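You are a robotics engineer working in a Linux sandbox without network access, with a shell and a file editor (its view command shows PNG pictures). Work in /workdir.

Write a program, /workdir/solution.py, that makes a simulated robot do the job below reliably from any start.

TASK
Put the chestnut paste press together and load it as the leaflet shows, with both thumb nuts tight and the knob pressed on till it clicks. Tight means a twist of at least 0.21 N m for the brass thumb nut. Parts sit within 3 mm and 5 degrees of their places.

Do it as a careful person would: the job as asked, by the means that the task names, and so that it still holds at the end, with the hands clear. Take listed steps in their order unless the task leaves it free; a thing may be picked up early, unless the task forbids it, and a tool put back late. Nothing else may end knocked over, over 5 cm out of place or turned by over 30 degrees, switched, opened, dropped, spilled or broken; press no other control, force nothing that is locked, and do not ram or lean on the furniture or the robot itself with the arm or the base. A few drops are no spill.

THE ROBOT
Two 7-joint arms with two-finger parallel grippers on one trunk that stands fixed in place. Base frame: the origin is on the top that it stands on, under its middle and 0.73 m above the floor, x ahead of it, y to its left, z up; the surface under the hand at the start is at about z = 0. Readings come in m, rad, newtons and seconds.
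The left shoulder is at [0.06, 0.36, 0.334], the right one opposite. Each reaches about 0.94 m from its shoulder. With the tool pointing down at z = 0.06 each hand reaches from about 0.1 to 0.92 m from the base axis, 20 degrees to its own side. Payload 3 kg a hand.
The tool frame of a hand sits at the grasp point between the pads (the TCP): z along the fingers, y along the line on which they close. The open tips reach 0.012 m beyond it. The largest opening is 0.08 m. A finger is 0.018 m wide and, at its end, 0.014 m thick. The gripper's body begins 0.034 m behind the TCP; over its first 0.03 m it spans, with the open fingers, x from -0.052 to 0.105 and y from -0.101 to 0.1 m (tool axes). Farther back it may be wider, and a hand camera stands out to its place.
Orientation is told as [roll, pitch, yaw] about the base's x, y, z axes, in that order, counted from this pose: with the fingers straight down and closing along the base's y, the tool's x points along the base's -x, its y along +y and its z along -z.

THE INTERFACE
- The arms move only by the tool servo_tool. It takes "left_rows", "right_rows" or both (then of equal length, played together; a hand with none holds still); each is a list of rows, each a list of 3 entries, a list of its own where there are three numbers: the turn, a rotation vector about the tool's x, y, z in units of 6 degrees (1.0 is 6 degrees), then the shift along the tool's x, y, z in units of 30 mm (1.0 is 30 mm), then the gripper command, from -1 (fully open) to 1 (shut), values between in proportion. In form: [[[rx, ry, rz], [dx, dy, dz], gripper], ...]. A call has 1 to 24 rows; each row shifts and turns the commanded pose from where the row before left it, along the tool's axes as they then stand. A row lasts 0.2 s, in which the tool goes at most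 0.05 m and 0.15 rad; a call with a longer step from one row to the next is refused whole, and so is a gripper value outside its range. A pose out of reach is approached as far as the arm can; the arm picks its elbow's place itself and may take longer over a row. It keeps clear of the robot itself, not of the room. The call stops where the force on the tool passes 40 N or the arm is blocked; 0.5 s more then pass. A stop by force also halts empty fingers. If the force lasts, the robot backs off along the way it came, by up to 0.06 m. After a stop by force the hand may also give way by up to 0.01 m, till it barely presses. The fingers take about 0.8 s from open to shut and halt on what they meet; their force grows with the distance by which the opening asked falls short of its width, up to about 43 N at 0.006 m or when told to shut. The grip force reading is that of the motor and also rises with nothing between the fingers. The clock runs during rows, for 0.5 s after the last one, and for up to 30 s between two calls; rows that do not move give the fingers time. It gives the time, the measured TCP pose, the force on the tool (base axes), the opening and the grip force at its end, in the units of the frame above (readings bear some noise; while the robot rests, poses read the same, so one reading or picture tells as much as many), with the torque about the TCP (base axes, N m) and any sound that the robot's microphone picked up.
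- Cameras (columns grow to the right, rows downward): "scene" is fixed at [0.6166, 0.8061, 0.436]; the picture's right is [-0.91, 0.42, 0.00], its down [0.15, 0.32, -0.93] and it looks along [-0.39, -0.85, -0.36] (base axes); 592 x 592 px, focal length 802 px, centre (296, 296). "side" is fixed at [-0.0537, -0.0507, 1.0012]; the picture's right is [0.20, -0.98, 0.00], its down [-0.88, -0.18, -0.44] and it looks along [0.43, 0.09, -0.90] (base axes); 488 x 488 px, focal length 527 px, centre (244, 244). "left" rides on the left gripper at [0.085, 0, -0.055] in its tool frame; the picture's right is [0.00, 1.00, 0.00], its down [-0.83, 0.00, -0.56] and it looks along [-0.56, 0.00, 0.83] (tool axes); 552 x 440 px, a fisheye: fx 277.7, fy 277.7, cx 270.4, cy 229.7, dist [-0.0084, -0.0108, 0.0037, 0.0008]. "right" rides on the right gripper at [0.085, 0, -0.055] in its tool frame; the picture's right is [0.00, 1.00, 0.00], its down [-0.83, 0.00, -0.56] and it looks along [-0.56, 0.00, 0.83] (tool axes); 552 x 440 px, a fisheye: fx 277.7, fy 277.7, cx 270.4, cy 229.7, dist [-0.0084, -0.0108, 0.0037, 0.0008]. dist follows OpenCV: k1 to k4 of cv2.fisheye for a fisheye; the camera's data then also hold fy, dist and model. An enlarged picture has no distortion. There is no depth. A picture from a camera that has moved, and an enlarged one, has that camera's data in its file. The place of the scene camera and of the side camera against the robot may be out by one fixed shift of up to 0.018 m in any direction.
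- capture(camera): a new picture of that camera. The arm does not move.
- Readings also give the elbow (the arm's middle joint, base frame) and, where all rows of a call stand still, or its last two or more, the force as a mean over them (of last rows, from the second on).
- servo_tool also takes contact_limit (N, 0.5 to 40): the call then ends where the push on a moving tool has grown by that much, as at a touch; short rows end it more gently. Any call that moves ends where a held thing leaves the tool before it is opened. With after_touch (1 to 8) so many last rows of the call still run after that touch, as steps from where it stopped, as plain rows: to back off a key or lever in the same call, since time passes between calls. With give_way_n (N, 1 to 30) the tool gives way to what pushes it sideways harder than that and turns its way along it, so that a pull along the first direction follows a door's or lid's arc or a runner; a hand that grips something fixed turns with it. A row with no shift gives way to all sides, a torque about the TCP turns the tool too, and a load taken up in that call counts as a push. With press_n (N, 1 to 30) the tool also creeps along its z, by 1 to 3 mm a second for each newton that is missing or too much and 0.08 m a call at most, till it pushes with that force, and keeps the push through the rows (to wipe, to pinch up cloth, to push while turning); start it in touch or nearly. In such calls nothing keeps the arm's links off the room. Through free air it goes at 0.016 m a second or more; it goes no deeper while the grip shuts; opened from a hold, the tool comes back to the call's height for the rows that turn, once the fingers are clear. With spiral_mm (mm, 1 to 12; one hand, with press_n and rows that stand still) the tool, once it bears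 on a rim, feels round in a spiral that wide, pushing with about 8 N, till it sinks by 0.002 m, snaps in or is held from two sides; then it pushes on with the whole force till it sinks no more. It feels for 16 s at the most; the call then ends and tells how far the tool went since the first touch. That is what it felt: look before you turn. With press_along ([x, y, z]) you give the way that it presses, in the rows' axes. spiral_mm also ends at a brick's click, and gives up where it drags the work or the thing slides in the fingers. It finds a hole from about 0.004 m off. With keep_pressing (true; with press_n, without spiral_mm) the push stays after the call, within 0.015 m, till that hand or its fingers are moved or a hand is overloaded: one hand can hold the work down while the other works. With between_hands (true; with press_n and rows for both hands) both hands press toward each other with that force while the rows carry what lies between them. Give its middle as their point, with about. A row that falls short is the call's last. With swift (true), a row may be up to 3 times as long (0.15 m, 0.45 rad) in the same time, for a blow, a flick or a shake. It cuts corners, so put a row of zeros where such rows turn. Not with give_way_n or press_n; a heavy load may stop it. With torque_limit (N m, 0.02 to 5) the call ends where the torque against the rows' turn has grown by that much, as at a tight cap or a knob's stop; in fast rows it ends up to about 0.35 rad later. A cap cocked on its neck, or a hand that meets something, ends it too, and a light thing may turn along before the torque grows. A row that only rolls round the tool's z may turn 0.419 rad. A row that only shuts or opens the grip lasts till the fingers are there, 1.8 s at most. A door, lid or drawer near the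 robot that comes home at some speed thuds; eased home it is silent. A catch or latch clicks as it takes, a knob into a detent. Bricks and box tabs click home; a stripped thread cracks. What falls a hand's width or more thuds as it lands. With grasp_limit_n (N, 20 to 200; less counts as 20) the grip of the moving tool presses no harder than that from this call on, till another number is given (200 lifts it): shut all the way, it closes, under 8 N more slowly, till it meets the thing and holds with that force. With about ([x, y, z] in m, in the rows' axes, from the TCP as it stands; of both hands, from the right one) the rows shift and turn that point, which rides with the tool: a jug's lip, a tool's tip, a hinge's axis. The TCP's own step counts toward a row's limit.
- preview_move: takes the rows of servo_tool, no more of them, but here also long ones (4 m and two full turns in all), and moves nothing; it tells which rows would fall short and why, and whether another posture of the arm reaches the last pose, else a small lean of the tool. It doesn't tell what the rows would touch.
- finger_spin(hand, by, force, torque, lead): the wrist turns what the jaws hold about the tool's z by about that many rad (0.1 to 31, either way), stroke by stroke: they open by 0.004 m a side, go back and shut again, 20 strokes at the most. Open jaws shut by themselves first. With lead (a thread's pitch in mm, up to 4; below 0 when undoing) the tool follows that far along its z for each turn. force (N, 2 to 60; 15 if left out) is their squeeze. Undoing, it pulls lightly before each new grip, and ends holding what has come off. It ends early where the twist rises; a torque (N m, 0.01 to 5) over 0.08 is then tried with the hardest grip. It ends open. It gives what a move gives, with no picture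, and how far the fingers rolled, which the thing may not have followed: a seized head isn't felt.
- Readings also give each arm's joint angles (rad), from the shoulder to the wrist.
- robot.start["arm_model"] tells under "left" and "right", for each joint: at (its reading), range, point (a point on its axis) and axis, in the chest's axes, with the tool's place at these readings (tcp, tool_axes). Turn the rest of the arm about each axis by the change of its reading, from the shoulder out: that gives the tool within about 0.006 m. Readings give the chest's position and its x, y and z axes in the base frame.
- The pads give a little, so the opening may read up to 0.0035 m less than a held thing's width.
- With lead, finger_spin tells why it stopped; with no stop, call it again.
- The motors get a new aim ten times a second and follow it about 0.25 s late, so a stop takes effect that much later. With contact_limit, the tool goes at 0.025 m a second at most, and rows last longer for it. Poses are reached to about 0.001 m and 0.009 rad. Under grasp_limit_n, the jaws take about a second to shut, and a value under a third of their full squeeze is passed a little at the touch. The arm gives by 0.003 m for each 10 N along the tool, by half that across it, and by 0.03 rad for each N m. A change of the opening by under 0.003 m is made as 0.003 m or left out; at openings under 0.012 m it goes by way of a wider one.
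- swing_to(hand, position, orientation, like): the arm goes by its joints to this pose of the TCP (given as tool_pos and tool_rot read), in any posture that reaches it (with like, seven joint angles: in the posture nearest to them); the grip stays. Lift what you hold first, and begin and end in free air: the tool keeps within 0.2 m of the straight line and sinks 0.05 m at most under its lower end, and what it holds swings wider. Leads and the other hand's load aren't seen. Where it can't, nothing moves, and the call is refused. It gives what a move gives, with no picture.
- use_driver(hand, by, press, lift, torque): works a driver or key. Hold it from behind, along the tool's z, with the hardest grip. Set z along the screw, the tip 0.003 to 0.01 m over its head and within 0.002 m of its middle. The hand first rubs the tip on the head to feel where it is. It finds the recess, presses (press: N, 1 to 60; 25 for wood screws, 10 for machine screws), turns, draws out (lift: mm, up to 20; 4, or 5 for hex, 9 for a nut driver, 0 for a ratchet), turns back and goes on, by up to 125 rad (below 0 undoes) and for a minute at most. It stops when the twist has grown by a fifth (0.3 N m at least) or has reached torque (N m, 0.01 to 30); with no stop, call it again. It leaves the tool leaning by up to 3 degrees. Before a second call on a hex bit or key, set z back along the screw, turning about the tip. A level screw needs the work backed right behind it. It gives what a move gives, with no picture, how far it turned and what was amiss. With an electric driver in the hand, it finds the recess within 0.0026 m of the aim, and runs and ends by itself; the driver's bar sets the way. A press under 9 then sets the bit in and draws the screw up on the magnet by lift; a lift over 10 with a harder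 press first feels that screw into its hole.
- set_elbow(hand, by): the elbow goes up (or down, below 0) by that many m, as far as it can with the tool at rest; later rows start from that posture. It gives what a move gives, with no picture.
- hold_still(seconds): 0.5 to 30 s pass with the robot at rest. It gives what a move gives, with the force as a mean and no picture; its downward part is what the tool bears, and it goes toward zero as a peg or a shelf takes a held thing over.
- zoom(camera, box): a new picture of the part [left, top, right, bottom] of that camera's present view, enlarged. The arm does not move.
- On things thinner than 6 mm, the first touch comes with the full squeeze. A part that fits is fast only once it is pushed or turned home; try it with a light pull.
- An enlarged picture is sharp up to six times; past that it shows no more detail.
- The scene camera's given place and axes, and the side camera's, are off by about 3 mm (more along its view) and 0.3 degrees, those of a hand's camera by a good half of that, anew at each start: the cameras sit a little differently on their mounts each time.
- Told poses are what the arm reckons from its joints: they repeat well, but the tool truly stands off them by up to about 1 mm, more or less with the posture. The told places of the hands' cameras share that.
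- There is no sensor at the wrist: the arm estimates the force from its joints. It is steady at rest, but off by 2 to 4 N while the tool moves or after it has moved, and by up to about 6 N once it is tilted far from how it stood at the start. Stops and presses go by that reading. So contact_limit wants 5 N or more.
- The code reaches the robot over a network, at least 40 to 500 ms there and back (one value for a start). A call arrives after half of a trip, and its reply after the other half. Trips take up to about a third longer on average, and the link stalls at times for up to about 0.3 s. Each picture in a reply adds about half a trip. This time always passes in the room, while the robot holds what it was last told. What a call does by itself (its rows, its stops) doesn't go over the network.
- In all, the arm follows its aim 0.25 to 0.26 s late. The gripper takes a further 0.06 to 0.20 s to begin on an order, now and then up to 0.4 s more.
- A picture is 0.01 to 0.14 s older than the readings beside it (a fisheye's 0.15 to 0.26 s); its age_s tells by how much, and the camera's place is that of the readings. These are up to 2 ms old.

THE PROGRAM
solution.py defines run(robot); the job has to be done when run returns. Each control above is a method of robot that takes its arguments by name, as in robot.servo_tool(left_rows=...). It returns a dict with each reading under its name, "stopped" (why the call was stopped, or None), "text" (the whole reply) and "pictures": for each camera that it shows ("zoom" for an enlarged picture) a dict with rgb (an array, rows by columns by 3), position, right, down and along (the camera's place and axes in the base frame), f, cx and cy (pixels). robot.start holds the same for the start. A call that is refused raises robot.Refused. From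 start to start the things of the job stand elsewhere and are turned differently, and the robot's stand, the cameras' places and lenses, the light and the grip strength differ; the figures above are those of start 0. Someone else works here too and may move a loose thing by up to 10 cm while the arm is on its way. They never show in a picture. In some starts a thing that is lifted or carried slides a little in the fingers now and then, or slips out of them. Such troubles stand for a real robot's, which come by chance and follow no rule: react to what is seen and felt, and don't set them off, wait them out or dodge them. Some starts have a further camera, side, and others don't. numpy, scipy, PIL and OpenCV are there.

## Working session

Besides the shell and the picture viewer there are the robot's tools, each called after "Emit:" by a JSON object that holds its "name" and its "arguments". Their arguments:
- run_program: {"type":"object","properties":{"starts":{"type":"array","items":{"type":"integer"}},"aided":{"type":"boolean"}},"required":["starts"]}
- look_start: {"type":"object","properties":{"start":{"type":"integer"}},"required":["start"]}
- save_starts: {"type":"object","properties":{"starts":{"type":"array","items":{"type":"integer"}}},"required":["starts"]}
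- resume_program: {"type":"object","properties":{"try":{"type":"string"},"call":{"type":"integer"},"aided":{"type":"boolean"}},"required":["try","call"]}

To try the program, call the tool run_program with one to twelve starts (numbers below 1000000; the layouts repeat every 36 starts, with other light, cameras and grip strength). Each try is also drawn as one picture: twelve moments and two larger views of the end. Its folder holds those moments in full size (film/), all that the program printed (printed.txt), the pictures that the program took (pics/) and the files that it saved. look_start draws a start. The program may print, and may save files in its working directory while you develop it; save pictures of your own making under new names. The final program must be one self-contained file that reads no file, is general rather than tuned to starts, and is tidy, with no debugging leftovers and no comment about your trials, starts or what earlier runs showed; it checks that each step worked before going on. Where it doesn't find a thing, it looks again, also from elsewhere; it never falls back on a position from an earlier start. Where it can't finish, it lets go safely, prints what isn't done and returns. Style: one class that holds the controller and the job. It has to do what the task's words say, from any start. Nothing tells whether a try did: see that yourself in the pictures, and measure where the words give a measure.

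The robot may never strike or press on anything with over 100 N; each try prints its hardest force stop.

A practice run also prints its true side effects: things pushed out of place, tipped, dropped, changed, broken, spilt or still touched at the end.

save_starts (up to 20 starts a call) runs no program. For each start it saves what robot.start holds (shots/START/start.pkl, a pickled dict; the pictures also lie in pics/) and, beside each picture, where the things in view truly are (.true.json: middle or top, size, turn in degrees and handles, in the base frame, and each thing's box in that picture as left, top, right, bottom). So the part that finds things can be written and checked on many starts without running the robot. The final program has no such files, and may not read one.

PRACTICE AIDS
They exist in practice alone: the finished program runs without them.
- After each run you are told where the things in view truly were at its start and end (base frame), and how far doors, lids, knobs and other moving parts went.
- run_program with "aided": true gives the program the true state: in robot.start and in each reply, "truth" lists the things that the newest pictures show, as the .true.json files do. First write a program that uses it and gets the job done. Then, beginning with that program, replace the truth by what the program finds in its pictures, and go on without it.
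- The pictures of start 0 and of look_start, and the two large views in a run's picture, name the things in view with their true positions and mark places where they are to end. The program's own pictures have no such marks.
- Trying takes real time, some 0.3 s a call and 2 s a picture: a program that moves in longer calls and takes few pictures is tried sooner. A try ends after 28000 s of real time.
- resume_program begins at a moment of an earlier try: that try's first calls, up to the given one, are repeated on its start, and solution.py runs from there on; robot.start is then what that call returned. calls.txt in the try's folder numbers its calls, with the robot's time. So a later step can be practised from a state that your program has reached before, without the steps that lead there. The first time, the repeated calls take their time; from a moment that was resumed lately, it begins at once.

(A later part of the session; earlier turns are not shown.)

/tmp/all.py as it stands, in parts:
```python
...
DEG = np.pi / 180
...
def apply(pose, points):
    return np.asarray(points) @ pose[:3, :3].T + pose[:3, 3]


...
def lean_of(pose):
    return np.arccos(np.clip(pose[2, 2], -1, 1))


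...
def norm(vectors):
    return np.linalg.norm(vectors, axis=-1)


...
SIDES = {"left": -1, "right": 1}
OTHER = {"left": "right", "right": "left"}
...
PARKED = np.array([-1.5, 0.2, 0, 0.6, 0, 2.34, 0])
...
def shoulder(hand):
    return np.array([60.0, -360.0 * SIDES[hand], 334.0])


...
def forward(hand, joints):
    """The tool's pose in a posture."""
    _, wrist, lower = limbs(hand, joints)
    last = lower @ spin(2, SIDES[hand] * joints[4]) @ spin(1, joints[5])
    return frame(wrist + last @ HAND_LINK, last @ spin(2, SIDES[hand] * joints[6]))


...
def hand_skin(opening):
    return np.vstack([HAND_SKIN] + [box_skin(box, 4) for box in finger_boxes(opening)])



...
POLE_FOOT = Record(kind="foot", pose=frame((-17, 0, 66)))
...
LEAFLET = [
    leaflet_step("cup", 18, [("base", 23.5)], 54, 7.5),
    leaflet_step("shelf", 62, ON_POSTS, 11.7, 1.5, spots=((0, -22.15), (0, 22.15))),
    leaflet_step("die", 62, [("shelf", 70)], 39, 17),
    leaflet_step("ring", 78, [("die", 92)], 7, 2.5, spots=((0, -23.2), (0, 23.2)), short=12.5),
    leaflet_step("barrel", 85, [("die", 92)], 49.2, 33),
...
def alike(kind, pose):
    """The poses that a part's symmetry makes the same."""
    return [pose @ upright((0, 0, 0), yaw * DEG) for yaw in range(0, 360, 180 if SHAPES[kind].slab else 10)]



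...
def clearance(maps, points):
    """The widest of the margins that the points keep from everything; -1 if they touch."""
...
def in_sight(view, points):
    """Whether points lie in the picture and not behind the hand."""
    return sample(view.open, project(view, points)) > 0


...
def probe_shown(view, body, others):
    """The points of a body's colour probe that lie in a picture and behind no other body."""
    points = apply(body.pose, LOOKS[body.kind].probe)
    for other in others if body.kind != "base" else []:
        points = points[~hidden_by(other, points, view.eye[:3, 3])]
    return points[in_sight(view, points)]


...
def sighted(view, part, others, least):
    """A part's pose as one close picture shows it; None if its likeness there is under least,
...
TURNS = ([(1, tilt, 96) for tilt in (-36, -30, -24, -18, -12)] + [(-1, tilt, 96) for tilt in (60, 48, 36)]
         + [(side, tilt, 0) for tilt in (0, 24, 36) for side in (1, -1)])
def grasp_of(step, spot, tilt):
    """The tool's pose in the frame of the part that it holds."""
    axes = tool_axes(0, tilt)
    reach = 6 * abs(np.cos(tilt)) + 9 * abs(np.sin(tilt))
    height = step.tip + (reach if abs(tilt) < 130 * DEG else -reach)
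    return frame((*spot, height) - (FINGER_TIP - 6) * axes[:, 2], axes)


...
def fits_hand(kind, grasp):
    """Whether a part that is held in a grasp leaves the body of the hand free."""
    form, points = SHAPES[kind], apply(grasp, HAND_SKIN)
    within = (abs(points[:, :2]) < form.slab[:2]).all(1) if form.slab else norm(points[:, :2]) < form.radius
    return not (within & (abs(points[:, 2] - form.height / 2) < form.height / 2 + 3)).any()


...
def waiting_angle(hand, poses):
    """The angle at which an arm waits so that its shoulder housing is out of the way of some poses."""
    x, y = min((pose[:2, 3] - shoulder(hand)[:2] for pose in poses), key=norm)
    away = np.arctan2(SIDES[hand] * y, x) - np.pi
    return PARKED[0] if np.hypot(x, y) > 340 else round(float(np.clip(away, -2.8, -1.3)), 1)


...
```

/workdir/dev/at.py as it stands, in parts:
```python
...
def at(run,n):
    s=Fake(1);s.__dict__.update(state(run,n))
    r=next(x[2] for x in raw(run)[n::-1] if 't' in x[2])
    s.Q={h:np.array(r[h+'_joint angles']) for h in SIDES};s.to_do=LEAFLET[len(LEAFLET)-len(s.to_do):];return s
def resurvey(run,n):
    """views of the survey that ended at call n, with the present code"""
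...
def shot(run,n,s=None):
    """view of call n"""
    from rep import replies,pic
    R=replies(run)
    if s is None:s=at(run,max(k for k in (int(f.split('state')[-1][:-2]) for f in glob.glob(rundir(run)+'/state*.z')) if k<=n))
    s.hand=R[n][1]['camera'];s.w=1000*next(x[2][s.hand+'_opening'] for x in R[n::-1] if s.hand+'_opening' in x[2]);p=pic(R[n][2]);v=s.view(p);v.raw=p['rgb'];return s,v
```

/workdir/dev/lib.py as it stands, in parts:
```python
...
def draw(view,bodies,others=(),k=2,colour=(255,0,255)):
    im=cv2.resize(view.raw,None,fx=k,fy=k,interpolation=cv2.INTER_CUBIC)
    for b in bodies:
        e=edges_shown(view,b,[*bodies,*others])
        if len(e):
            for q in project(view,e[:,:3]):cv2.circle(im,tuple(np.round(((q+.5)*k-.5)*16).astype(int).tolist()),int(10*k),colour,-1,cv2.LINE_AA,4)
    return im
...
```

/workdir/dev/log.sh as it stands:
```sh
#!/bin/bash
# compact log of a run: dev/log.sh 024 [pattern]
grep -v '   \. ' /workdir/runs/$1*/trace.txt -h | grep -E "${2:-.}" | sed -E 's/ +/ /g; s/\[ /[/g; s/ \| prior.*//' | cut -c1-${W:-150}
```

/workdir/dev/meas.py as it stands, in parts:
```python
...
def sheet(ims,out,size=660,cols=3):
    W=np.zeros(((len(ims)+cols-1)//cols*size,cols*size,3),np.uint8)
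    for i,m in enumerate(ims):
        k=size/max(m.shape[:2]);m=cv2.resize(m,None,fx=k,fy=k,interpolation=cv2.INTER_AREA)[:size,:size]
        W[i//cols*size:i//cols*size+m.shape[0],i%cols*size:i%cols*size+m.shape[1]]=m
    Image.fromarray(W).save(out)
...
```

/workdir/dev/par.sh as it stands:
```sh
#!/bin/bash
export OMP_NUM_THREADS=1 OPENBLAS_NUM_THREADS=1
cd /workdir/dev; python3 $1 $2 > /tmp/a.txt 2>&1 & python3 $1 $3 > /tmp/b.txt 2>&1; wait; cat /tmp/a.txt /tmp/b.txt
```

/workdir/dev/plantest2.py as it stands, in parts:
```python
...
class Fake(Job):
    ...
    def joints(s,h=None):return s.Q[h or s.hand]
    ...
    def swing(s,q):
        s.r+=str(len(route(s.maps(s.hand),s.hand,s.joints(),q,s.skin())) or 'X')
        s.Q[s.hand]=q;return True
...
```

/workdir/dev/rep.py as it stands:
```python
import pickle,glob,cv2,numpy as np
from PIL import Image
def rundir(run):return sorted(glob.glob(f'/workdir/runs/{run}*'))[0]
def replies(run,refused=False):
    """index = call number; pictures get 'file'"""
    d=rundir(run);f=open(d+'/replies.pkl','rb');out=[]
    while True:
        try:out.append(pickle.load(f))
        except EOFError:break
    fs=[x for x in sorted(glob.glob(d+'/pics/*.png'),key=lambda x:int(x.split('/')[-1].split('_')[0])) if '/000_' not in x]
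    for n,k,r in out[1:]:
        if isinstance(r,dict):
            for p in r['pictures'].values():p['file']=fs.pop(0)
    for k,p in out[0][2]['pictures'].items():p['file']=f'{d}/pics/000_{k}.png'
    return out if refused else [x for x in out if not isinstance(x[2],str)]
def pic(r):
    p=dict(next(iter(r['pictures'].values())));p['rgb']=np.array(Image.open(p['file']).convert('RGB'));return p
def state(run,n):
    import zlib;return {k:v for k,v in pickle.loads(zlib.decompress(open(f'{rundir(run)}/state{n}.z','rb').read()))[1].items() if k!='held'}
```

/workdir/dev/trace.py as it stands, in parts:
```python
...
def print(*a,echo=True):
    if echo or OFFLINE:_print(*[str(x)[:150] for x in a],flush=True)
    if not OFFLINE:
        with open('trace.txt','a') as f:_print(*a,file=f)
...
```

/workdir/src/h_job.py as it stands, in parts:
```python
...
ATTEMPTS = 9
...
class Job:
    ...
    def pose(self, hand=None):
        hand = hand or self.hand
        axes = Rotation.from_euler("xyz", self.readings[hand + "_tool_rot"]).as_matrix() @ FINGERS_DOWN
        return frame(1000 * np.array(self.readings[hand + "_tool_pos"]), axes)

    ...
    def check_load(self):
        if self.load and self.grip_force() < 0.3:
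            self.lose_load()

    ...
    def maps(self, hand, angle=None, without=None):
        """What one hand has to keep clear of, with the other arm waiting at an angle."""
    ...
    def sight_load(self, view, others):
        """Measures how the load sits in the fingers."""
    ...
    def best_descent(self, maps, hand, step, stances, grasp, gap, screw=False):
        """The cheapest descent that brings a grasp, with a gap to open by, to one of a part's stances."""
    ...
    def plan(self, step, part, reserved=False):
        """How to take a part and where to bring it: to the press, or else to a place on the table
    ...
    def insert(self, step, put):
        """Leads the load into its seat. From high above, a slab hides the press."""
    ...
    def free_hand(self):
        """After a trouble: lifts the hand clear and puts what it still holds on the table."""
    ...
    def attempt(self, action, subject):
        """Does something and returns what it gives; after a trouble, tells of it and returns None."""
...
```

View /workdir/pics/a.png

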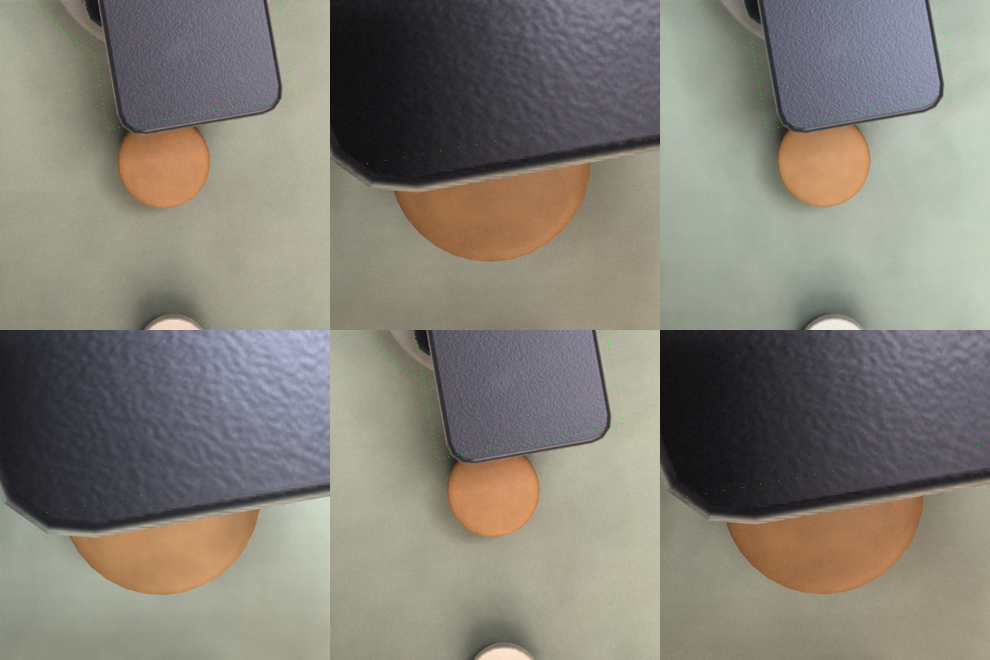

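```bash
cd /workdir && dev/e <<'EOF'
sub('C','slab=(87, 30, 0, 43)','slab=(93, 30, 0, 43)')
sub('D','for x in (-88, 61)','for x in (-88, 62)')
EOF
dev/py <<'EOF'
from plantest3 import *
for n in (324,327,363,366,401,404):
    s,v=shot('046_start17',n);p=[p for p in s.loose if p.kind=='paste'][0]
    O=[o for o in [*s.loose,*s.press,POLE_FOOT] if o is not p]
    r=sighted(v,p,O,.5);print(n,len(probe_shown(v,p,O)),r is not None and r[:3,3])
EOF
for s in 12 14 17; do python3 - <<EOF
import sys;sys.path.insert(0,'dev')
from at import *
run='046_start$s';n=min(int(f.split('state')[-1][:-2]) for f in glob.glob(rundir(run)+'/state*.z'))
s=at(run,n);pickle.dump({k:v for k,v in s.__dict__.items()},open('/workdir/dev/room$s.pkl','wb'))
EOF
done; dev/par.sh plantest3.py "17 14 12" "10 6 4"
```

```text
324 8 [ 89.77 -15.38   0.  ]
327 2 [ 90.42 -14.88   0.  ]
363 8 [ 89.31 -15.2    0.  ]
366 0 [ 90.41 -14.83   0.  ]
401 9 [ 89.62 -15.78   0.  ]
404 2 [ 90.66 -14.58   0.  ]
17: die l12 4+10 [121], ring l12 2+10 [11], paste l36 3+1R [211], piston r48 3+1R [111], 54s
14: piston l30 2+1R [111], nut l24 4+1R [122], 53s
12: bar l24 2+1R [11], 27s
10: sleeve l0 1+1R [11], bush l36 4+1R [11], knob l30 3+1R [221], 67s
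6: shelf l36 3+1R [211], sleeve l0 2+1R [211], 61s
4: die r24 2+1R [111], nut l30 6+1R [222], 56s
```

Emit:
{"name": "run_program", "arguments": {"starts": [15,16,17,18,19], "aided": true}}

```text
start 15: the program ran to its end; ended at 1034 s after 541 calls; force stops 0; side effects: none; picture: runs/047_start15/film.png
truly, at the start (base frame, m): press base middle [0.396, -0.047, 0.089], turned -92.0 degrees; catch cup middle [0.177, -0.241, 0.01], turned -89.0 degrees; barrel shelf middle [0.248, 0.173, 0.019], turned 20.0 degrees; perforated die middle [0.254, 0.05, 0.015], turned 121.0 degrees; red seal ring middle [0.267, -0.441, 0.004], turned -87.0 degrees; clear barrel middle [0.269, -0.154, 0.025], turned -77.0 degrees; chestnut paste roll middle [0.321, -0.247, 0.018], turned 175.0 degrees; piston middle [0.158, -0.029, 0.043], turned -5.0 degrees; long sleeve middle [0.373, 0.147, 0.053], turned -89.0 degrees; long sleeve middle [0.374, 0.091, 0.053], turned -89.0 degrees; top bar middle [0.219, 0.254, 0.02], turned 20.0 degrees; guide bush middle [0.161, -0.136, 0.009], turned -51.0 degrees; brass thumb nut middle [0.402, -0.35, 0.007], turned 49.0 degrees; brass thumb nut middle [0.222, -0.053, 0.007], turned 2.0 degrees; round knob middle [0.314, -0.317, 0.013], turned 115.0 degrees; press leaflet middle [0.571, -0.069, 0.133], turned -90.0 degrees
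truly, at the end (base frame, m): press base middle [0.396, -0.047, 0.089], turned -92.0 degrees; catch cup middle [0.397, -0.046, 0.028], turned -101.0 degrees; barrel shelf middle [0.397, -0.047, 0.066], turned 88.0 degrees; perforated die middle [0.397, -0.046, 0.077], turned -121.0 degrees; red seal ring middle [0.397, -0.046, 0.082], turned -48.0 degrees; clear barrel middle [0.396, -0.046, 0.11], turned -28.0 degrees; chestnut paste roll middle [0.395, -0.046, 0.109], turned -177.0 degrees; piston middle [0.119, -0.077, 0.012], turned -159.0 degrees; long sleeve middle [0.373, 0.147, 0.053], turned -89.0 degrees; long sleeve middle [0.374, 0.091, 0.053], turned -89.0 degrees; top bar middle [0.219, 0.254, 0.02], turned 20.0 degrees; guide bush middle [0.161, -0.136, 0.009], turned -51.0 degrees; brass thumb nut middle [0.402, -0.35, 0.007], turned 49.0 degrees; brass thumb nut middle [0.222, -0.053, 0.007], turned 1.0 degrees; round knob middle [0.314, -0.317, 0.013], turned 115.0 degrees
ring: the ring is not where it was
ring: stopped in row 6 (left hand): the arm was blocked (arm near the other arm); the commanded pose is now the measured one
piston: it has slipped out of the fingers
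piston: no hand can bring it to its place
piston: no hand can bring it to its place
piston: no hand can bring it to its place
piston: no hand can bring it to its place
piston: no hand can bring it to its place
piston: no hand can bring it to its place
piston: no hand can bring it to its place
piston: no hand can bring it to its place
Not done: piston, sleeve, sleeve, bar, bush, nut, nut, knob

start 16: the program ran to its end; ended at 584 s after 271 calls; force stops 0; side effects: cp seal is still touched; picture: runs/047_start16/film.png
truly, at the start (base frame, m): press base middle [0.293, 0.149, 0.089], turned -92.0 degrees; catch cup middle [0.079, 0.068, 0.01], turned -178.0 degrees; barrel shelf middle [0.275, 0.346, 0.019], turned -4.0 degrees; perforated die middle [0.34, -0.158, 0.015], turned 108.0 degrees; red seal ring middle [0.601, -0.203, 0.004], turned -170.0 degrees; clear barrel middle [0.155, 0.123, 0.025], turned -86.0 degrees; chestnut paste roll middle [0.421, 0.191, 0.018], turned -95.0 degrees; piston middle [0.409, 0.097, 0.043], turned -39.0 degrees; long sleeve middle [0.418, 0.372, 0.053], turned -93.0 degrees; long sleeve middle [0.415, 0.316, 0.053], turned -93.0 degrees; top bar middle [0.281, 0.431, 0.02], turned -4.0 degrees; guide bush middle [0.197, -0.28, 0.009], turned 96.0 degrees; brass thumb nut middle [0.261, -0.048, 0.007], turned 120.0 degrees; brass thumb nut middle [0.335, -0.055, 0.007], turned -105.0 degrees; round knob middle [0.583, -0.13, 0.013], turned -179.0 degrees; peg block middle [0.417, 0.344, 0.015], turned -93.0 degrees
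truly, at the end (base frame, m): press base middle [0.293, 0.149, 0.089], turned -92.0 degrees; catch cup middle [0.293, 0.149, 0.028], turned -175.0 degrees; barrel shelf middle [0.293, 0.149, 0.066], turned -92.0 degrees; perforated die middle [0.293, 0.149, 0.077], turned 20.0 degrees; red seal ring middle [0.114, -0.796, 0.731], turned 135.0 degrees; clear barrel middle [0.155, 0.123, 0.025], turned -86.0 degrees; chestnut paste roll middle [0.421, 0.191, 0.018], turned -95.0 degrees; piston middle [0.409, 0.097, 0.043], turned -39.0 degrees; long sleeve middle [0.418, 0.372, 0.053], turned -93.0 degrees; long sleeve middle [0.415, 0.316, 0.053], turned -93.0 degrees; top bar middle [0.281, 0.431, 0.02], turned -4.0 degrees; guide bush middle [0.197, -0.28, 0.009], turned 96.0 degrees; brass thumb nut middle [0.261, -0.048, 0.007], turned 120.0 degrees; brass thumb nut middle [0.335, -0.055, 0.007], turned -105.0 degrees; round knob middle [0.583, -0.13, 0.013], turned -179.0 degrees
ring: the ring does not sit right in the fingers
ring: the ring does not sit right in the fingers
ring: the ring does not sit right in the fingers
ring: the ring does not sit right in the fingers
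ring: the ring does not sit right in the fingers
ring: the ring does not sit right in the fingers
ring: the ring does not sit right in the fingers
ring: the ring does not sit right in the fingers
ring: the ring does not sit right in the fingers
end: the ring does not sit right in the fingers
Not done: ring, barrel, paste, piston, sleeve, sleeve, bar, bush, nut, nut, knob

start 17: the program ran to its end; ended at 1481 s after 860 calls; force stops 0; side effects: none; picture: runs/047_start17/film.png
truly, at the start (base frame, m): press base middle [0.306, -0.02, 0.089], turned -90.0 degrees; catch cup middle [0.451, -0.029, 0.01], turned 10.0 degrees; barrel shelf middle [0.242, 0.167, 0.019], turned 4.0 degrees; perforated die middle [0.064, -0.217, 0.015], turned 128.0 degrees; red seal ring middle [0.423, 0.049, 0.004], turned -177.0 degrees; clear barrel middle [0.575, -0.378, 0.025], turned -104.0 degrees; chestnut paste roll middle [0.09, -0.016, 0.018], turned 161.0 degrees; piston middle [0.175, -0.434, 0.043], turned -164.0 degrees; long sleeve middle [0.436, 0.185, 0.053], turned -84.0 degrees; long sleeve middle [0.443, 0.129, 0.053], turned -84.0 degrees; top bar middle [0.235, 0.252, 0.02], turned 4.0 degrees; guide bush middle [0.17, -0.026, 0.009], turned 61.0 degrees; brass thumb nut middle [0.359, -0.28, 0.007], turned -42.0 degrees; brass thumb nut middle [0.275, -0.22, 0.007], turned -7.0 degrees; round knob middle [0.391, -0.414, 0.013], turned -121.0 degrees; press leaflet middle [0.602, -0.096, 0.133], turned -90.0 degrees
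truly, at the end (base frame, m): press base middle [0.305, -0.02, 0.089], turned -90.0 degrees; catch cup middle [0.305, -0.019, 0.028], turned -41.0 degrees; barrel shelf middle [0.306, -0.02, 0.066], turned 90.0 degrees; perforated die middle [0.306, -0.02, 0.077], turned -173.0 degrees; red seal ring middle [0.306, -0.02, 0.081], turned -118.0 degrees; clear barrel middle [0.306, -0.019, 0.11], turned 105.0 degrees; chestnut paste roll middle [0.305, -0.02, 0.109], turned 178.0 degrees; piston middle [0.305, -0.019, 0.169], turned -122.0 degrees; long sleeve middle [0.305, 0.042, 0.111], turned -85.0 degrees; long sleeve middle [0.304, -0.082, 0.111], turned -54.0 degrees; top bar middle [0.305, -0.02, 0.157], turned 90.0 degrees; guide bush middle [0.305, -0.019, 0.161], turned 112.0 degrees; brass thumb nut middle [0.305, 0.042, 0.169], turned -111.0 degrees; brass thumb nut middle [0.305, -0.082, 0.169], turned -5.0 degrees; round knob middle [0.305, -0.019, 0.215], turned -60.0 degrees
cup: the cup is not where it was

start 18: the program ran to its end; ended at 1305 s after 820 calls; force stops 0; side effects: none; picture: runs/047_start18/film.png
truly, at the start (base frame, m): press base middle [0.342, 0.324, 0.089], turned 1.0 degrees; catch cup middle [0.044, 0.13, 0.01], turned 142.0 degrees; barrel shelf middle [0.293, 0.48, 0.019], turned 5.0 degrees; perforated die middle [0.31, 0.009, 0.015], turned -77.0 degrees; red seal ring middle [0.511, 0.016, 0.004], turned 56.0 degrees; clear barrel middle [0.296, 0.167, 0.025], turned -4.0 degrees; chestnut paste roll middle [0.238, -0.008, 0.018], turned -19.0 degrees; piston middle [0.159, 0.168, 0.043], turned 160.0 degrees; long sleeve middle [0.424, 0.511, 0.053], turned -94.0 degrees; long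 sleeve middle [0.42, 0.455, 0.053], turned -94.0 degrees; top bar middle [0.286, 0.566, 0.02], turned 5.0 degrees; guide bush middle [0.145, -0.002, 0.009], turned 90.0 degrees; brass thumb nut middle [0.46, -0.069, 0.007], turned 179.0 degrees; brass thumb nut middle [0.378, -0.029, 0.007], turned 174.0 degrees; round knob middle [0.404, -0.113, 0.013], turned 162.0 degrees; paste board middle [0.406, 0.115, 0.002], turned -90.0 degrees
truly, at the end (base frame, m): press base middle [0.343, 0.324, 0.089], turned 1.0 degrees; catch cup middle [0.343, 0.324, 0.028], turned 52.0 degrees; barrel shelf middle [0.343, 0.324, 0.066], turned -179.0 degrees; perforated die middle [0.343, 0.323, 0.077], turned -167.0 degrees; red seal ring middle [0.343, 0.323, 0.081], turned -156.0 degrees; clear barrel middle [0.343, 0.323, 0.11], turned -103.0 degrees; chestnut paste roll middle [0.342, 0.322, 0.109], turned 52.0 degrees; piston middle [0.343, 0.323, 0.169], turned 160.0 degrees; long sleeve middle [0.28, 0.324, 0.111], turned 64.0 degrees; long sleeve middle [0.404, 0.325, 0.111], turned -64.0 degrees; top bar middle [0.342, 0.324, 0.157], turned 1.0 degrees; guide bush middle [0.343, 0.323, 0.161], turned 44.0 degrees; brass thumb nut middle [0.281, 0.324, 0.169], turned -105.0 degrees; brass thumb nut middle [0.405, 0.325, 0.169], turned -100.0 degrees; round knob middle [0.343, 0.323, 0.215], turned -167.0 degrees
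truly, parts that move: window sash turns from 0 (shut) to 80 (open) degrees: 0 at the start, 0 to 0 on the way, 0 at the end
bar: no hand can bring it to its place

start 19: the program ran to its end; ended at 2317 s after 1088 calls; force stops 0; side effects: none; picture: runs/047_start19/film.png
truly, at the start (base frame, m): press base middle [0.277, 0.014, 0.089], turned -91.0 degrees; catch cup middle [0.103, 0.037, 0.01], turned 74.0 degrees; barrel shelf middle [0.244, 0.232, 0.019], turned -5.0 degrees; perforated die middle [0.159, -0.252, 0.015], turned 8.0 degrees; red seal ring middle [0.419, -0.041, 0.004], turned -49.0 degrees; clear barrel middle [0.282, -0.276, 0.025], turned 100.0 degrees; chestnut paste roll middle [0.353, -0.33, 0.018], turned -60.0 degrees; piston middle [0.55, -0.212, 0.043], turned -137.0 degrees; long sleeve middle [0.414, 0.182, 0.053], turned -77.0 degrees; long sleeve middle [0.427, 0.127, 0.053], turned -77.0 degrees; top bar middle [0.251, 0.317, 0.02], turned -5.0 degrees; guide bush middle [0.446, -0.379, 0.009], turned 120.0 degrees; brass thumb nut middle [0.253, -0.336, 0.007], turned 11.0 degrees; brass thumb nut middle [0.299, -0.414, 0.007], turned -85.0 degrees; round knob middle [0.407, -0.24, 0.013], turned 131.0 degrees; press leaflet middle [0.59, 0.069, 0.133], turned -88.0 degrees
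truly, at the end (base frame, m): press base middle [0.277, 0.014, 0.089], turned -91.0 degrees; catch cup middle [0.278, 0.014, 0.028], turned 44.0 degrees; barrel shelf middle [0.277, 0.014, 0.066], turned 89.0 degrees; perforated die middle [0.276, 0.015, 0.077], turned -33.0 degrees; red seal ring middle [0.277, 0.015, 0.081], turned -169.0 degrees; clear barrel middle [0.276, 0.015, 0.11], turned 163.0 degrees; chestnut paste roll middle [0.276, 0.015, 0.109], turned -70.0 degrees; piston middle [0.277, 0.015, 0.169], turned 41.0 degrees; long sleeve middle [0.277, 0.076, 0.111], turned -8.0 degrees; long sleeve middle [0.276, -0.048, 0.111], turned -68.0 degrees; top bar middle [0.277, 0.015, 0.157], turned 89.0 degrees; guide bush middle [0.277, 0.015, 0.161], turned 81.0 degrees; brass thumb nut middle [0.278, 0.076, 0.169], turned 179.0 degrees; brass thumb nut middle [0.276, -0.048, 0.169], turned 78.0 degrees; round knob middle [0.277, 0.015, 0.215], turned 110.0 degrees
truly, parts that move: window sash turns from 0 (shut) to 80 (open) degrees: 0 at the start, 0 to 0 on the way, 0 at the end
cup: the cup is not where it was
cup: the cup is not where it was
cup: it has slipped out of the fingers
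barrel: it has slipped out of the fingers
nut: it has slipped out of the fingers
```

```bash
cd /workdir; grep -B12 -m1 "does not sit" runs/047_start16/trace.txt | sed -E 's/ +/ /g' | cut -c1-190; grep -B3 -E "slipped out|blocked \(arm near the other arm\); the commanded pose is now" runs/047_start15/trace.txt | sed -E 's/ +/ /g' | cut -c1-150;  W=170 dev/log.sh 047_start18 "PLAN (bar|ROOM)|^[a-z]"; W=150 dev/log.sh 047_start19 "PLAN (cup|barrel|nut|ROOM)|^[a-z]|PART cup"
```

```text
#166 333s . r take [ 596.6 -226.5 16. ] w=19.1 F [ 1.9 -1.7 2.2] 
#167 335s . r grip<take [ 596.6 -226.4 16.1] w=7.6 F [ 1.9 -1.8 2. ] 
#168 338s . r rise<fit_in [ 593.8 -226.6 284.1] u=268.1 w=7.3 F [-0.6 0.3 -0.1] 
#169 341s . r swing_straight<swing [316.9 150.7 282.3] u=266.2 w=5.3 F [ 2.3 -1.4 0.8] 
#170 342s . r hover<bring [317.1 150.6 282.3] u=266.2 w=5.3 F [ 2.3 -1.4 0.6] 
#171 342s . hover ok r [317. 150.7 106.6] 3.4 [ 1.1 0.1 0. 2.2 0.2 0.7 -0.7] [ 1. 0.4 0.1 2.3 0.2 0.3 -0.8]
#172 342s LOAD ring change [ 8.1 -0. -0.3] [ 0.3 0.4 -0.1] sup 0.22 ERR ring [ 0.3 -0.4 0.9] lean 0.2/25 | prior ring [-7.8 -0.3 0.5] lean 0.3/25
#172 342s PRESS 8 moved [ 0.4 1.1 -1.8] -0.0 sup 0.80 ERR die [-0.5 -0.6 -2.2] lean 0.3/0 REL [ 0.8 0.2 -3.1]
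#173 346s . r go_down<look_over_seat [315.4 160.1 186.8] u=169.4 w=5.3 F [ 1.8 -3.1 0. ] 
#174 348s . r go_down<look_over_seat [315.1 159.8 162.4] u=144.7 w=5.3 F [-0.9 -2.3 0.8] 
#178 348s LOAD ring change [0. 0. 0.] [0. 0. 0.] sup 0.10 ERR ring [-0. -0.6 1.2] lean 0.4/25 | prior ring [-0. -0.6 1.2] lean 0.4/25
#178 348s PRESS 3 moved [0. 0. 0.] 0.0 sup 0.80 ERR die [-0.6 -0.6 -2.2] lean 0.3/0 REL [ 0.6 -0. -3.4]
ring: the ring does not sit right in the fingers
 REFUSED swing_to it found no way there; nothing moved
#152 274s . r swing_straight<swing [-185.2 -737.5 746.7] w=47.1 F [-0.2 1.2 0.5] 
#153 276s . r swing_straight<swing [ -79.5 -783.5 746.1] w=47.1 F [ 0.5 0.3 -0.2] STOP the arm was blocked (arm near the other arm); the commanded 
ring: stopped in row 6 (left hand): the arm was blocked (arm near the other arm); the commanded pose is now the measured one
--
#300 515s . l grip<take [158.1 -28.5 68.8] w=11.8 F [0.7 0.9 2.1] 
#301 518s . l rise<fit_in [157.4 -27.6 337.1] u=268.3 w=11.8 F [-0.4 1.2 0.7] 
#302 520s . l swing_straight<swing [212.1 -44.2 341.5] w=0.0 F [1. 0.6 0.8] STOP the held thing left the tool; the commanded pose is now the HEARD thu
piston: it has slipped out of the fingers
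#195 315s PLAN barrel cost 1.8 right tilt 0 pick 0.7 put 1.1 cpu 1
#399 642s PLAN bar cost inf cpu 1
#399 642s PLAN ROOM None cpu 58
bar: no hand can bring it to its place
#428 702s PLAN bar cost 6.2 left tilt 0 pick 1.9 put 3.6 cpu 0
#35 55s PLAN cup cost 22.0 right tilt 30 pick 2.2 put 0.8 RELAY[420. 390.] cpu 9
#41 97s PART cup moved [0.3 0.8 0. ] like 0.61 ERR cup [0.4 0.3 0.8] lean 0.0/0
#44 102s PART cup moved [0. 0. 0.] like 0.13 ERR cup [0.4 0.3 0.8] lean 0.0/0
cup: the cup is not where it was
#76 155s PLAN cup cost 25.5 right tilt 24 pick 6.8 put 0.9 RELAY[420. 390.] cpu 9
#85 204s PART cup moved [0. 0.8 0. ] like 0.63 ERR cup [0.3 -0.1 0.7] lean 0.0/0
#88 210s PART cup moved [-0.9 0.2 0. ] like 0.17 ERR cup [-0.3 -0.5 0.4] lean 0.0/0
#104 244s PLAN cup cost 5.8 left tilt 0 pick 1.5 put 3.7 cpu 1
#113 263s PART cup moved [-1.4 -1.3 0.5] like 0.62 ERR cup [-0. -0.9 0.5] lean 0.3/0
#116 269s PART cup moved [0. 0. 0.] like 0.00 ERR cup [-55.5 71.6 0.5] lean 0.3/0
cup: the cup is not where it was
#146 315s PLAN cup cost 17.9 left tilt 12 pick 2.2 put 0.7 RELAY[240. -150.] cpu 11
#154 361s PART cup moved [0.4 0. 0. ] like 0.62 ERR cup [0.5 -1.2 0.4] lean 0.0/0
#157 367s PART cup moved [0.4 1. 0. ] like 0.33 ERR cup [-0. -0.3 0.5] lean 0.0/0
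cup: it has slipped out of the fingers
#191 421s PLAN cup cost 28.5 left tilt 54 pick 3.7 put 1.6 RELAY[510. -300.] cpu 5
#198 466s PART cup moved [0.6 0.6 0. ] like 0.76 ERR cup [1. -0.7 -0.5] lean 0.0/0
#201 472s PART cup moved [-0.1 0.4 0. ] like 0.28 ERR cup [0.8 -0.4 -0.2] lean 0.0/0
#218 511s PLAN cup cost 4.9 right tilt 0 pick 0.8 put 3.5 cpu 1
#228 532s PART cup moved [0. -0.4 0.6] like 0.65 ERR cup [-0.3 -0.5 0.5] lean 0.2/0
#231 538s PART cup moved [0.3 -0.3 0. ] like 0.36 ERR cup [-0.2 -0.9 0.5] lean 0.2/0
#391 880s PLAN barrel cost 3.6 left tilt 0 pick 0.7 put 2.3 cpu 1
barrel: it has slipped out of the fingers
#443 984s PLAN barrel cost 2.6 left tilt 0 pick 0.7 put 1.3 cpu 1
#691 1488s PLAN nut cost 15.5 left tilt 12 pick 1.3 put 0.7 RELAY[510. -270.] cpu 8
#691 1488s PLAN nut cost 3.5 left tilt 0 pick 0.7 put 2.2 cpu 1
nut: it has slipped out of the fingers
#742 1591s PLAN nut cost 15.6 left tilt 12 pick 1.3 put 0.7 RELAY[270. -210.] cpu 9
#742 1591s PLAN nut cost 23.3 right tilt 48 pick 1.9 put 0.8 RELAY[360. -330.] cpu 11
#772 1686s PLAN nut cost 23.6 right tilt 48 pick 2.2 put 0.8 RELAY[330. -330.] cpu 10
#772 1686s PLAN nut cost 2.9 left tilt 0 pick 0.7 put 2.2 cpu 1
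#893 1927s PLAN nut cost 23.5 right tilt 48 pick 1.9 put 0.7 RELAY[390. -330.] cpu 8
#922 1994s PLAN nut cost 3.8 left tilt 0 pick 0.9 put 2.3 cpu 1
```

```bash
cd /workdir && W=260 dev/log.sh 047_start15 "SURVEY|ROOM" | tail -4; ls runs/047_start15/state*| tr '\n' ' ' | sed 's/runs.047_start15.//g'; dev/py <<'EOF'
from plantest3 import *
n=sorted(int(f.split('state')[-1][:-2]) for f in glob.glob(rundir('047_start15')+'/state*.z'));n=[k for k in n if k>302][0]
s,wide,close=resurvey('047_start15',n);p=[p for p in s.loose if p.kind=='piston'][0];print(p.pose,lean_of(p.pose)/DEG)
ims=[draw(v,s.loose) for v in close if in_sight(v,p.pose[None,:3,3])[0]][:2]
s2,v=shot('047_start19',44);ims.append(draw(v,[p for p in s2.loose if p.kind=='cup']))
sheet(ims,450,3)
step=LEAFLET[6];lean=lean_of(p.pose)
for h in SIDES:
    m=s.maps(h,waiting_angle(OTHER[h],[p.pose]),p)
    for side,tilt,turn in TURNS:
        g=grasp_of(step,(2.5*side,0),tilt*DEG+side*lean)
        c=max(clearance(m,apply(st@g,hand_skin(24))-(0,0,.8)) for st in alike('piston',p.pose))
        w=s.best_descent(m,h,step,alike('piston',p.pose),g,12)
        print(h[0],side,tilt,turn,fits_hand('piston',g),c,w and round(w.cost,1),end=' | ')
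EOF
```

```text
#506 935s SURVEY cpu 31 base [396.4 -45.8] 88 bar(218,256):0.71 bush(161,-134):0.93 nut(222,-51):0.84 nut(401,-350):0.83 knob(313,-315):0.79 piston(159,-64,L101):0.55 sleeve(373,148):0.66 sleeve(373,92):0.60
#506 935s PLAN ROOM None cpu 20
#535 997s SURVEY cpu 31 base [396.6 -45.8] 87 bar(218,256):0.71 bush(161,-134):0.92 nut(222,-51):0.85 nut(402,-350):0.79 knob(313,-315):0.80 piston(160,-64,L102):0.53 sleeve(374,148):0.67 sleeve(373,92):0.60
#535 997s PLAN ROOM None cpu 20
state105.z state136.z state186.z state218.z state250.z state288.z state332.z state35.z state361.z state390.z state419.z state448.z state477.z state506.z state535.z state69.z [[  0.19   0.36  -0.92 159.73]
 [  0.07  -0.93  -0.35 -64.17]
 [ -0.98   0.    -0.2   21.34]
 [  0.     0.     0.     1.  ]] 101.43272714904951
l 1 -36 96 True -1 None | l 1 -30 96 True -1 None | l 1 -24 96 True -1 None | l 1 -18 96 True -1 None | l 1 -12 96 True -1 None | l -1 60 96 True -1 None | l -1 48 96 True -1 None | l -1 36 96 True -1 None | l 1 0 0 True -1 None | l -1 0 0 True -1 None | l 1 24 0 False -1 None | l -1 24 0 True -1 None | l 1 36 0 False 10 None | l -1 36 0 True -1 None | r 1 -36 96 True -1 None | r 1 -30 96 True -1 None | r 1 -24 96 True -1 None | r 1 -18 96 True -1 None | r 1 -12 96 True -1 None | r -1 60 96 True -1 None | r -1 48 96 True -1 None | r -1 36 96 True -1 None | r 1 0 0 True -1 None | r -1 0 0 True -1 None | r 1 24 0 False -1 None | r -1 24 0 True -1 None | r 1 36 0 False 10 None | r -1 36 0 True -1 None | 
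```

View /workdir/pics/a.png

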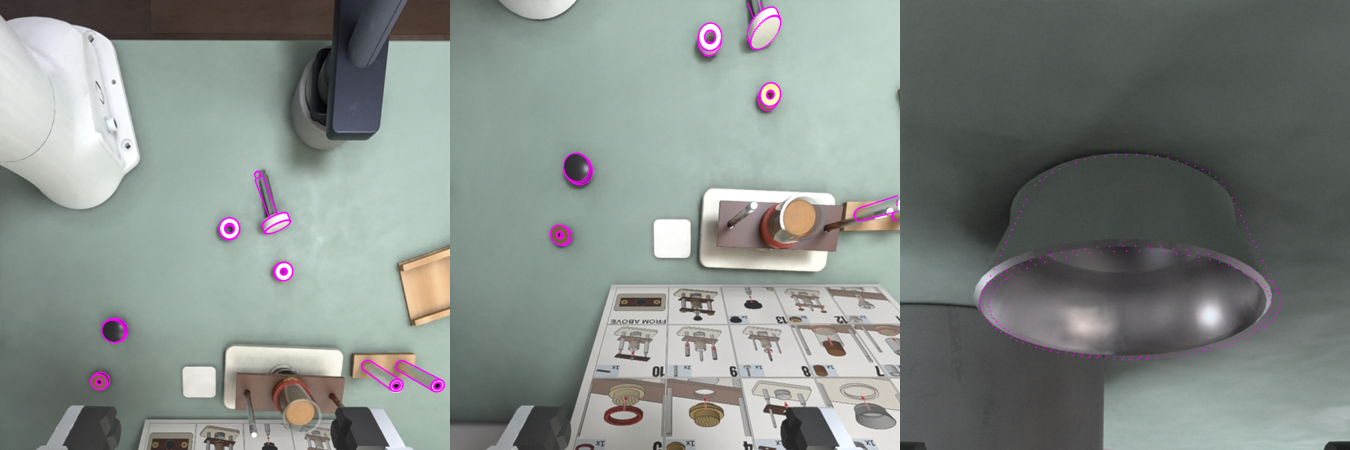

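```bash
cd /workdir && python3 - <<'EOF'
import re,glob,collections
L=collections.defaultdict(list);P=collections.defaultdict(list)
for f in glob.glob('runs/04[4-7]*/trace.txt'):
    for l in open(f):
        m=re.search(r'LOAD (\w+) .* sup ([\d.]+)',l)
        if m and not('047_start16' in f and m[1]=='ring'):L[m[1]].append(float(m[2]))
for k,v in L.items():v.sort();print(k,v[:4],v[len(v)//2])
EOF
grep -h -E "grip<take|hover<bring" runs/04[4-7]*/trace.txt | grep -E "w=[4-8]\.[0-9] " | sed -E 's/.*(grip|hover)<.*w=([0-9.]+).*/\1 \2/' | tr '\n' ' ' | sed 's/grip /|/g; s/hover //g'
```

```text
cup [0.36, 0.42, 0.42, 0.48] 0.58
shelf [0.66, 0.74, 0.75, 0.76] 0.84
die [0.58, 0.63, 0.63, 0.65] 0.71
ring [0.5, 0.68, 0.69, 0.7] 0.76
barrel [0.3, 0.33, 0.33, 0.34] 0.44
paste [0.41, 0.42, 0.45, 0.45] 0.52
piston [0.54, 0.55, 0.56, 0.56] 0.63
sleeve [0.49, 0.52, 0.52, 0.55] 0.7
bar [0.71, 0.72, 0.73, 0.74] 0.81
bush [0.57, 0.58, 0.59, 0.6] 0.65
nut [0.44, 0.45, 0.53, 0.54] 0.68
knob [0.43, 0.44, 0.44, 0.45] 0.51
|8.5 8.5 |7.4 7.4 |8.8 8.8 |7.6 7.4 |7.6 7.6 |8.8 8.8 |7.4 7.4 |8.9 8.9 |8.9 8.9 |6.0 5.5 |8.6 8.6 |7.6 7.6 |8.9 8.9 |7.3 7.3 |8.9 8.9 |7.6 7.3 |8.7 8.7 |7.2 7.2 8.7 |7.4 7.4 |7.4 7.4 |8.8 8.8 |7.0 7.0 |8.7 8.7 |7.6 7.6 |8.9 8.9 |7.6 5.3 5.3 5.3 5.3 5.3 5.3 5.3 5.3 5.3 5.3 |8.8 8.8 |7.4 7.4 |7.4 7.4 |7.7 7.7 
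```

```bash
cd /workdir && dev/e <<'EOF'
sub('H','''        """Measures how the load sits in the fingers."""
''','''        """Measures how the load sits in the fingers; None if it is not to be made out there."""
''')
sub('H','''        if seen.support < 0.2:
            self.check_load()
            raise RuntimeError(f"the {seen.kind} does not sit right in the fingers")
''','''        if seen.support < max(0.2, 0.4 * 0.9 ** self.troubles * (seen.kind == "ring")):
            self.check_load()
            return None
''')
sub('H','''        held = self.sight_load(view, self.press)
''','''        held = self.sight_load(view, self.press)
        if not held:
            raise RuntimeError("it does not sit right in the fingers")
''')
sub('H','''        self.unseen = None

    # Readings''','''        self.unseen = None
        self.troubles = 0
        self.fresh = False

    # Readings''')
sub('H','''        troubles = 0
        while self.to_do and troubles < ATTEMPTS:
            if self.attempt(self.advance, self.to_do[0].kind):
                self.to_do.pop(0)
                troubles = 0
            else:
                troubles += 1 if self.lost else 0.5
''','''        while self.to_do and self.troubles < ATTEMPTS:
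            if self.attempt(self.advance, self.to_do[0].kind):
                self.to_do.pop(0)
                self.troubles = 0
            else:
                self.troubles += 1 if self.lost else 0.5
''')
sub('H','''        if self.lost:
            self.free_hand()
''','''        self.fresh = self.lost
        if self.lost:
            self.free_hand()
''')
sub('H','''        stuck = plan.cost == np.inf
''','''        stuck = plan.cost == np.inf
        if stuck and not self.fresh:
            self.lost = True
            return False
''')
sub('H','ATTEMPTS = 9','ATTEMPTS = 12')
sub('H','''        self.hand, waiting = OTHER[hand], np.r_[angle, PARKED[1:]]
        if abs((self.joints() - waiting) / (1, 3, 3, 3, 3, 3, 3)).max() > 0.15 and not self.swing(waiting):
            raise RuntimeError("the other arm can't get out of the way")
        self.hand = hand
''','''        other, waiting = OTHER[hand], np.r_[angle, PARKED[1:]]
        if abs((self.joints(other) - waiting) / (1, 3, 3, 3, 3, 3, 3)).max() > 0.15:
            self.hand = hand
            if norm((self.pose()[:3, 3] - shoulder(other))[:2]) < 300:
                self.swing(np.r_[READY, self.joints()[6]])
            self.hand = other
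            if not self.swing(waiting):
                raise RuntimeError("the other arm can't get out of the way")
        self.hand = hand
''')
sub('B','''POLE = np''','''READY = np.array([0.4, -0.5, 0, 2.5, 0, 1.14])
POLE = np''')
EOF
dev/py <<'EOF'
from plantest3 import *
print(forward('left',np.r_[READY,0]))
EOF
sed -n 1,40p dev/plantest2.py
```

```text
[[ -0.92   0.39   0.   421.73]
 [  0.39   0.92  -0.   207.06]
 [ -0.     0.    -1.   359.23]
 [  0.     0.     0.     1.  ]]
# offline: true layouts -> plan all steps and routes
import sys;sys.path.insert(0,'/workdir/dev')
from lib import *
exec(open('/workdir/src/h_job.py').read())
class Fake(Job):
    def __init__(s,st):
        T=layout(st);s.doubts=[];s.shunned=[];s.way=None;s.hand='left';s.load=None;s.to_do=list(LEAFLET);s.Q={h:PARKED for h in SIDES};s.r=''
        B=[Record(kind=NAMES[t['name']],pose=tpose(t)) for t in T if t['name'] in NAMES];s.press=[b for b in B if b.kind=='base'];s.loose=[b for b in B if b.kind!='base'];s.press[0].pose=levelled(s.press[0].pose);s.unseen=None
        H=np.zeros(MAP_SIZE,np.float32);stamp(H,np.array([(x,y) for x in(710,990) for y in(-990,990)]),2000)
        L=[t for t in T if t['name']=='press leaflet'];c=np.array(L[0]['centre'])*1000 if L else np.array([590,s.press[0].pose[1,3]+30,0])
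        for k in range(0,170,5):stamp(H,np.array([(x,c[1]+y) for x in(c[0]-96+k-8,900) for y in(-215,215)]),min(8+k*1.65,280))
        bare=H==0
        for b in B:
            if b.kind in('shelf','bar','sleeve'):bare&=~footprint(b,25)
        s.room=Record(heights=H,bare=bare,brink=651,holders=np.zeros(MAP_SIZE,bool))
    def joints(s,h=None):return s.Q[h or s.hand]
    def opening(s,h=None):return s.w
    def swing(s,q):
        s.r+=str(len(route(s.maps(s.hand),s.hand,s.joints(),q,s.skin())) or 'X')
        s.Q[s.hand]=q;return True
if __name__=='__main__':
  for st in map(int,sys.argv[1:]):
    s=Fake(st);t0=time.time();print(st,end=': ')
    for step in LEAFLET:
        for k in range(3):
            p=min((s.plan(step,part) for part in s.loose if part.kind==step.kind),key=lambda p:p.cost)
            if p.cost==np.inf:print(step.kind,'NONE',end=', ');part=next(q for q in s.loose if q.kind==step.kind);s.loose=[q for q in s.loose if q is not part];break
            h=p.pick.hand;part=p.part;s.r='';s.w=step.width+12;s.load=None;s.use(h,p.angle);s.swing(p.pick.high);s.loose=[q for q in s.loose if q is not part]
            s.load=Record(part=part,grasp=p.put.grasp);s.swing(p.put.high);s.load=None
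            if p.cost>13 or 'X' in s.r:print(f"{step.kind} {h[0]}{lean_of(p.pick.tool@frame(rotation=FINGERS_DOWN))/DEG:.0f} {p.pick.cost:.0f}+{p.put.cost:.0f}{'' if p.final else 'R'} [{s.r}]",end=', ')
            if p.final:break
            part.pose=p.put.stance;s.loose.append(part)
        part.pose=s.seat_of(step);s.press.append(part);s.to_do.pop(0)
    print('%.0fs'%(time.time()-t0),flush=True)
```

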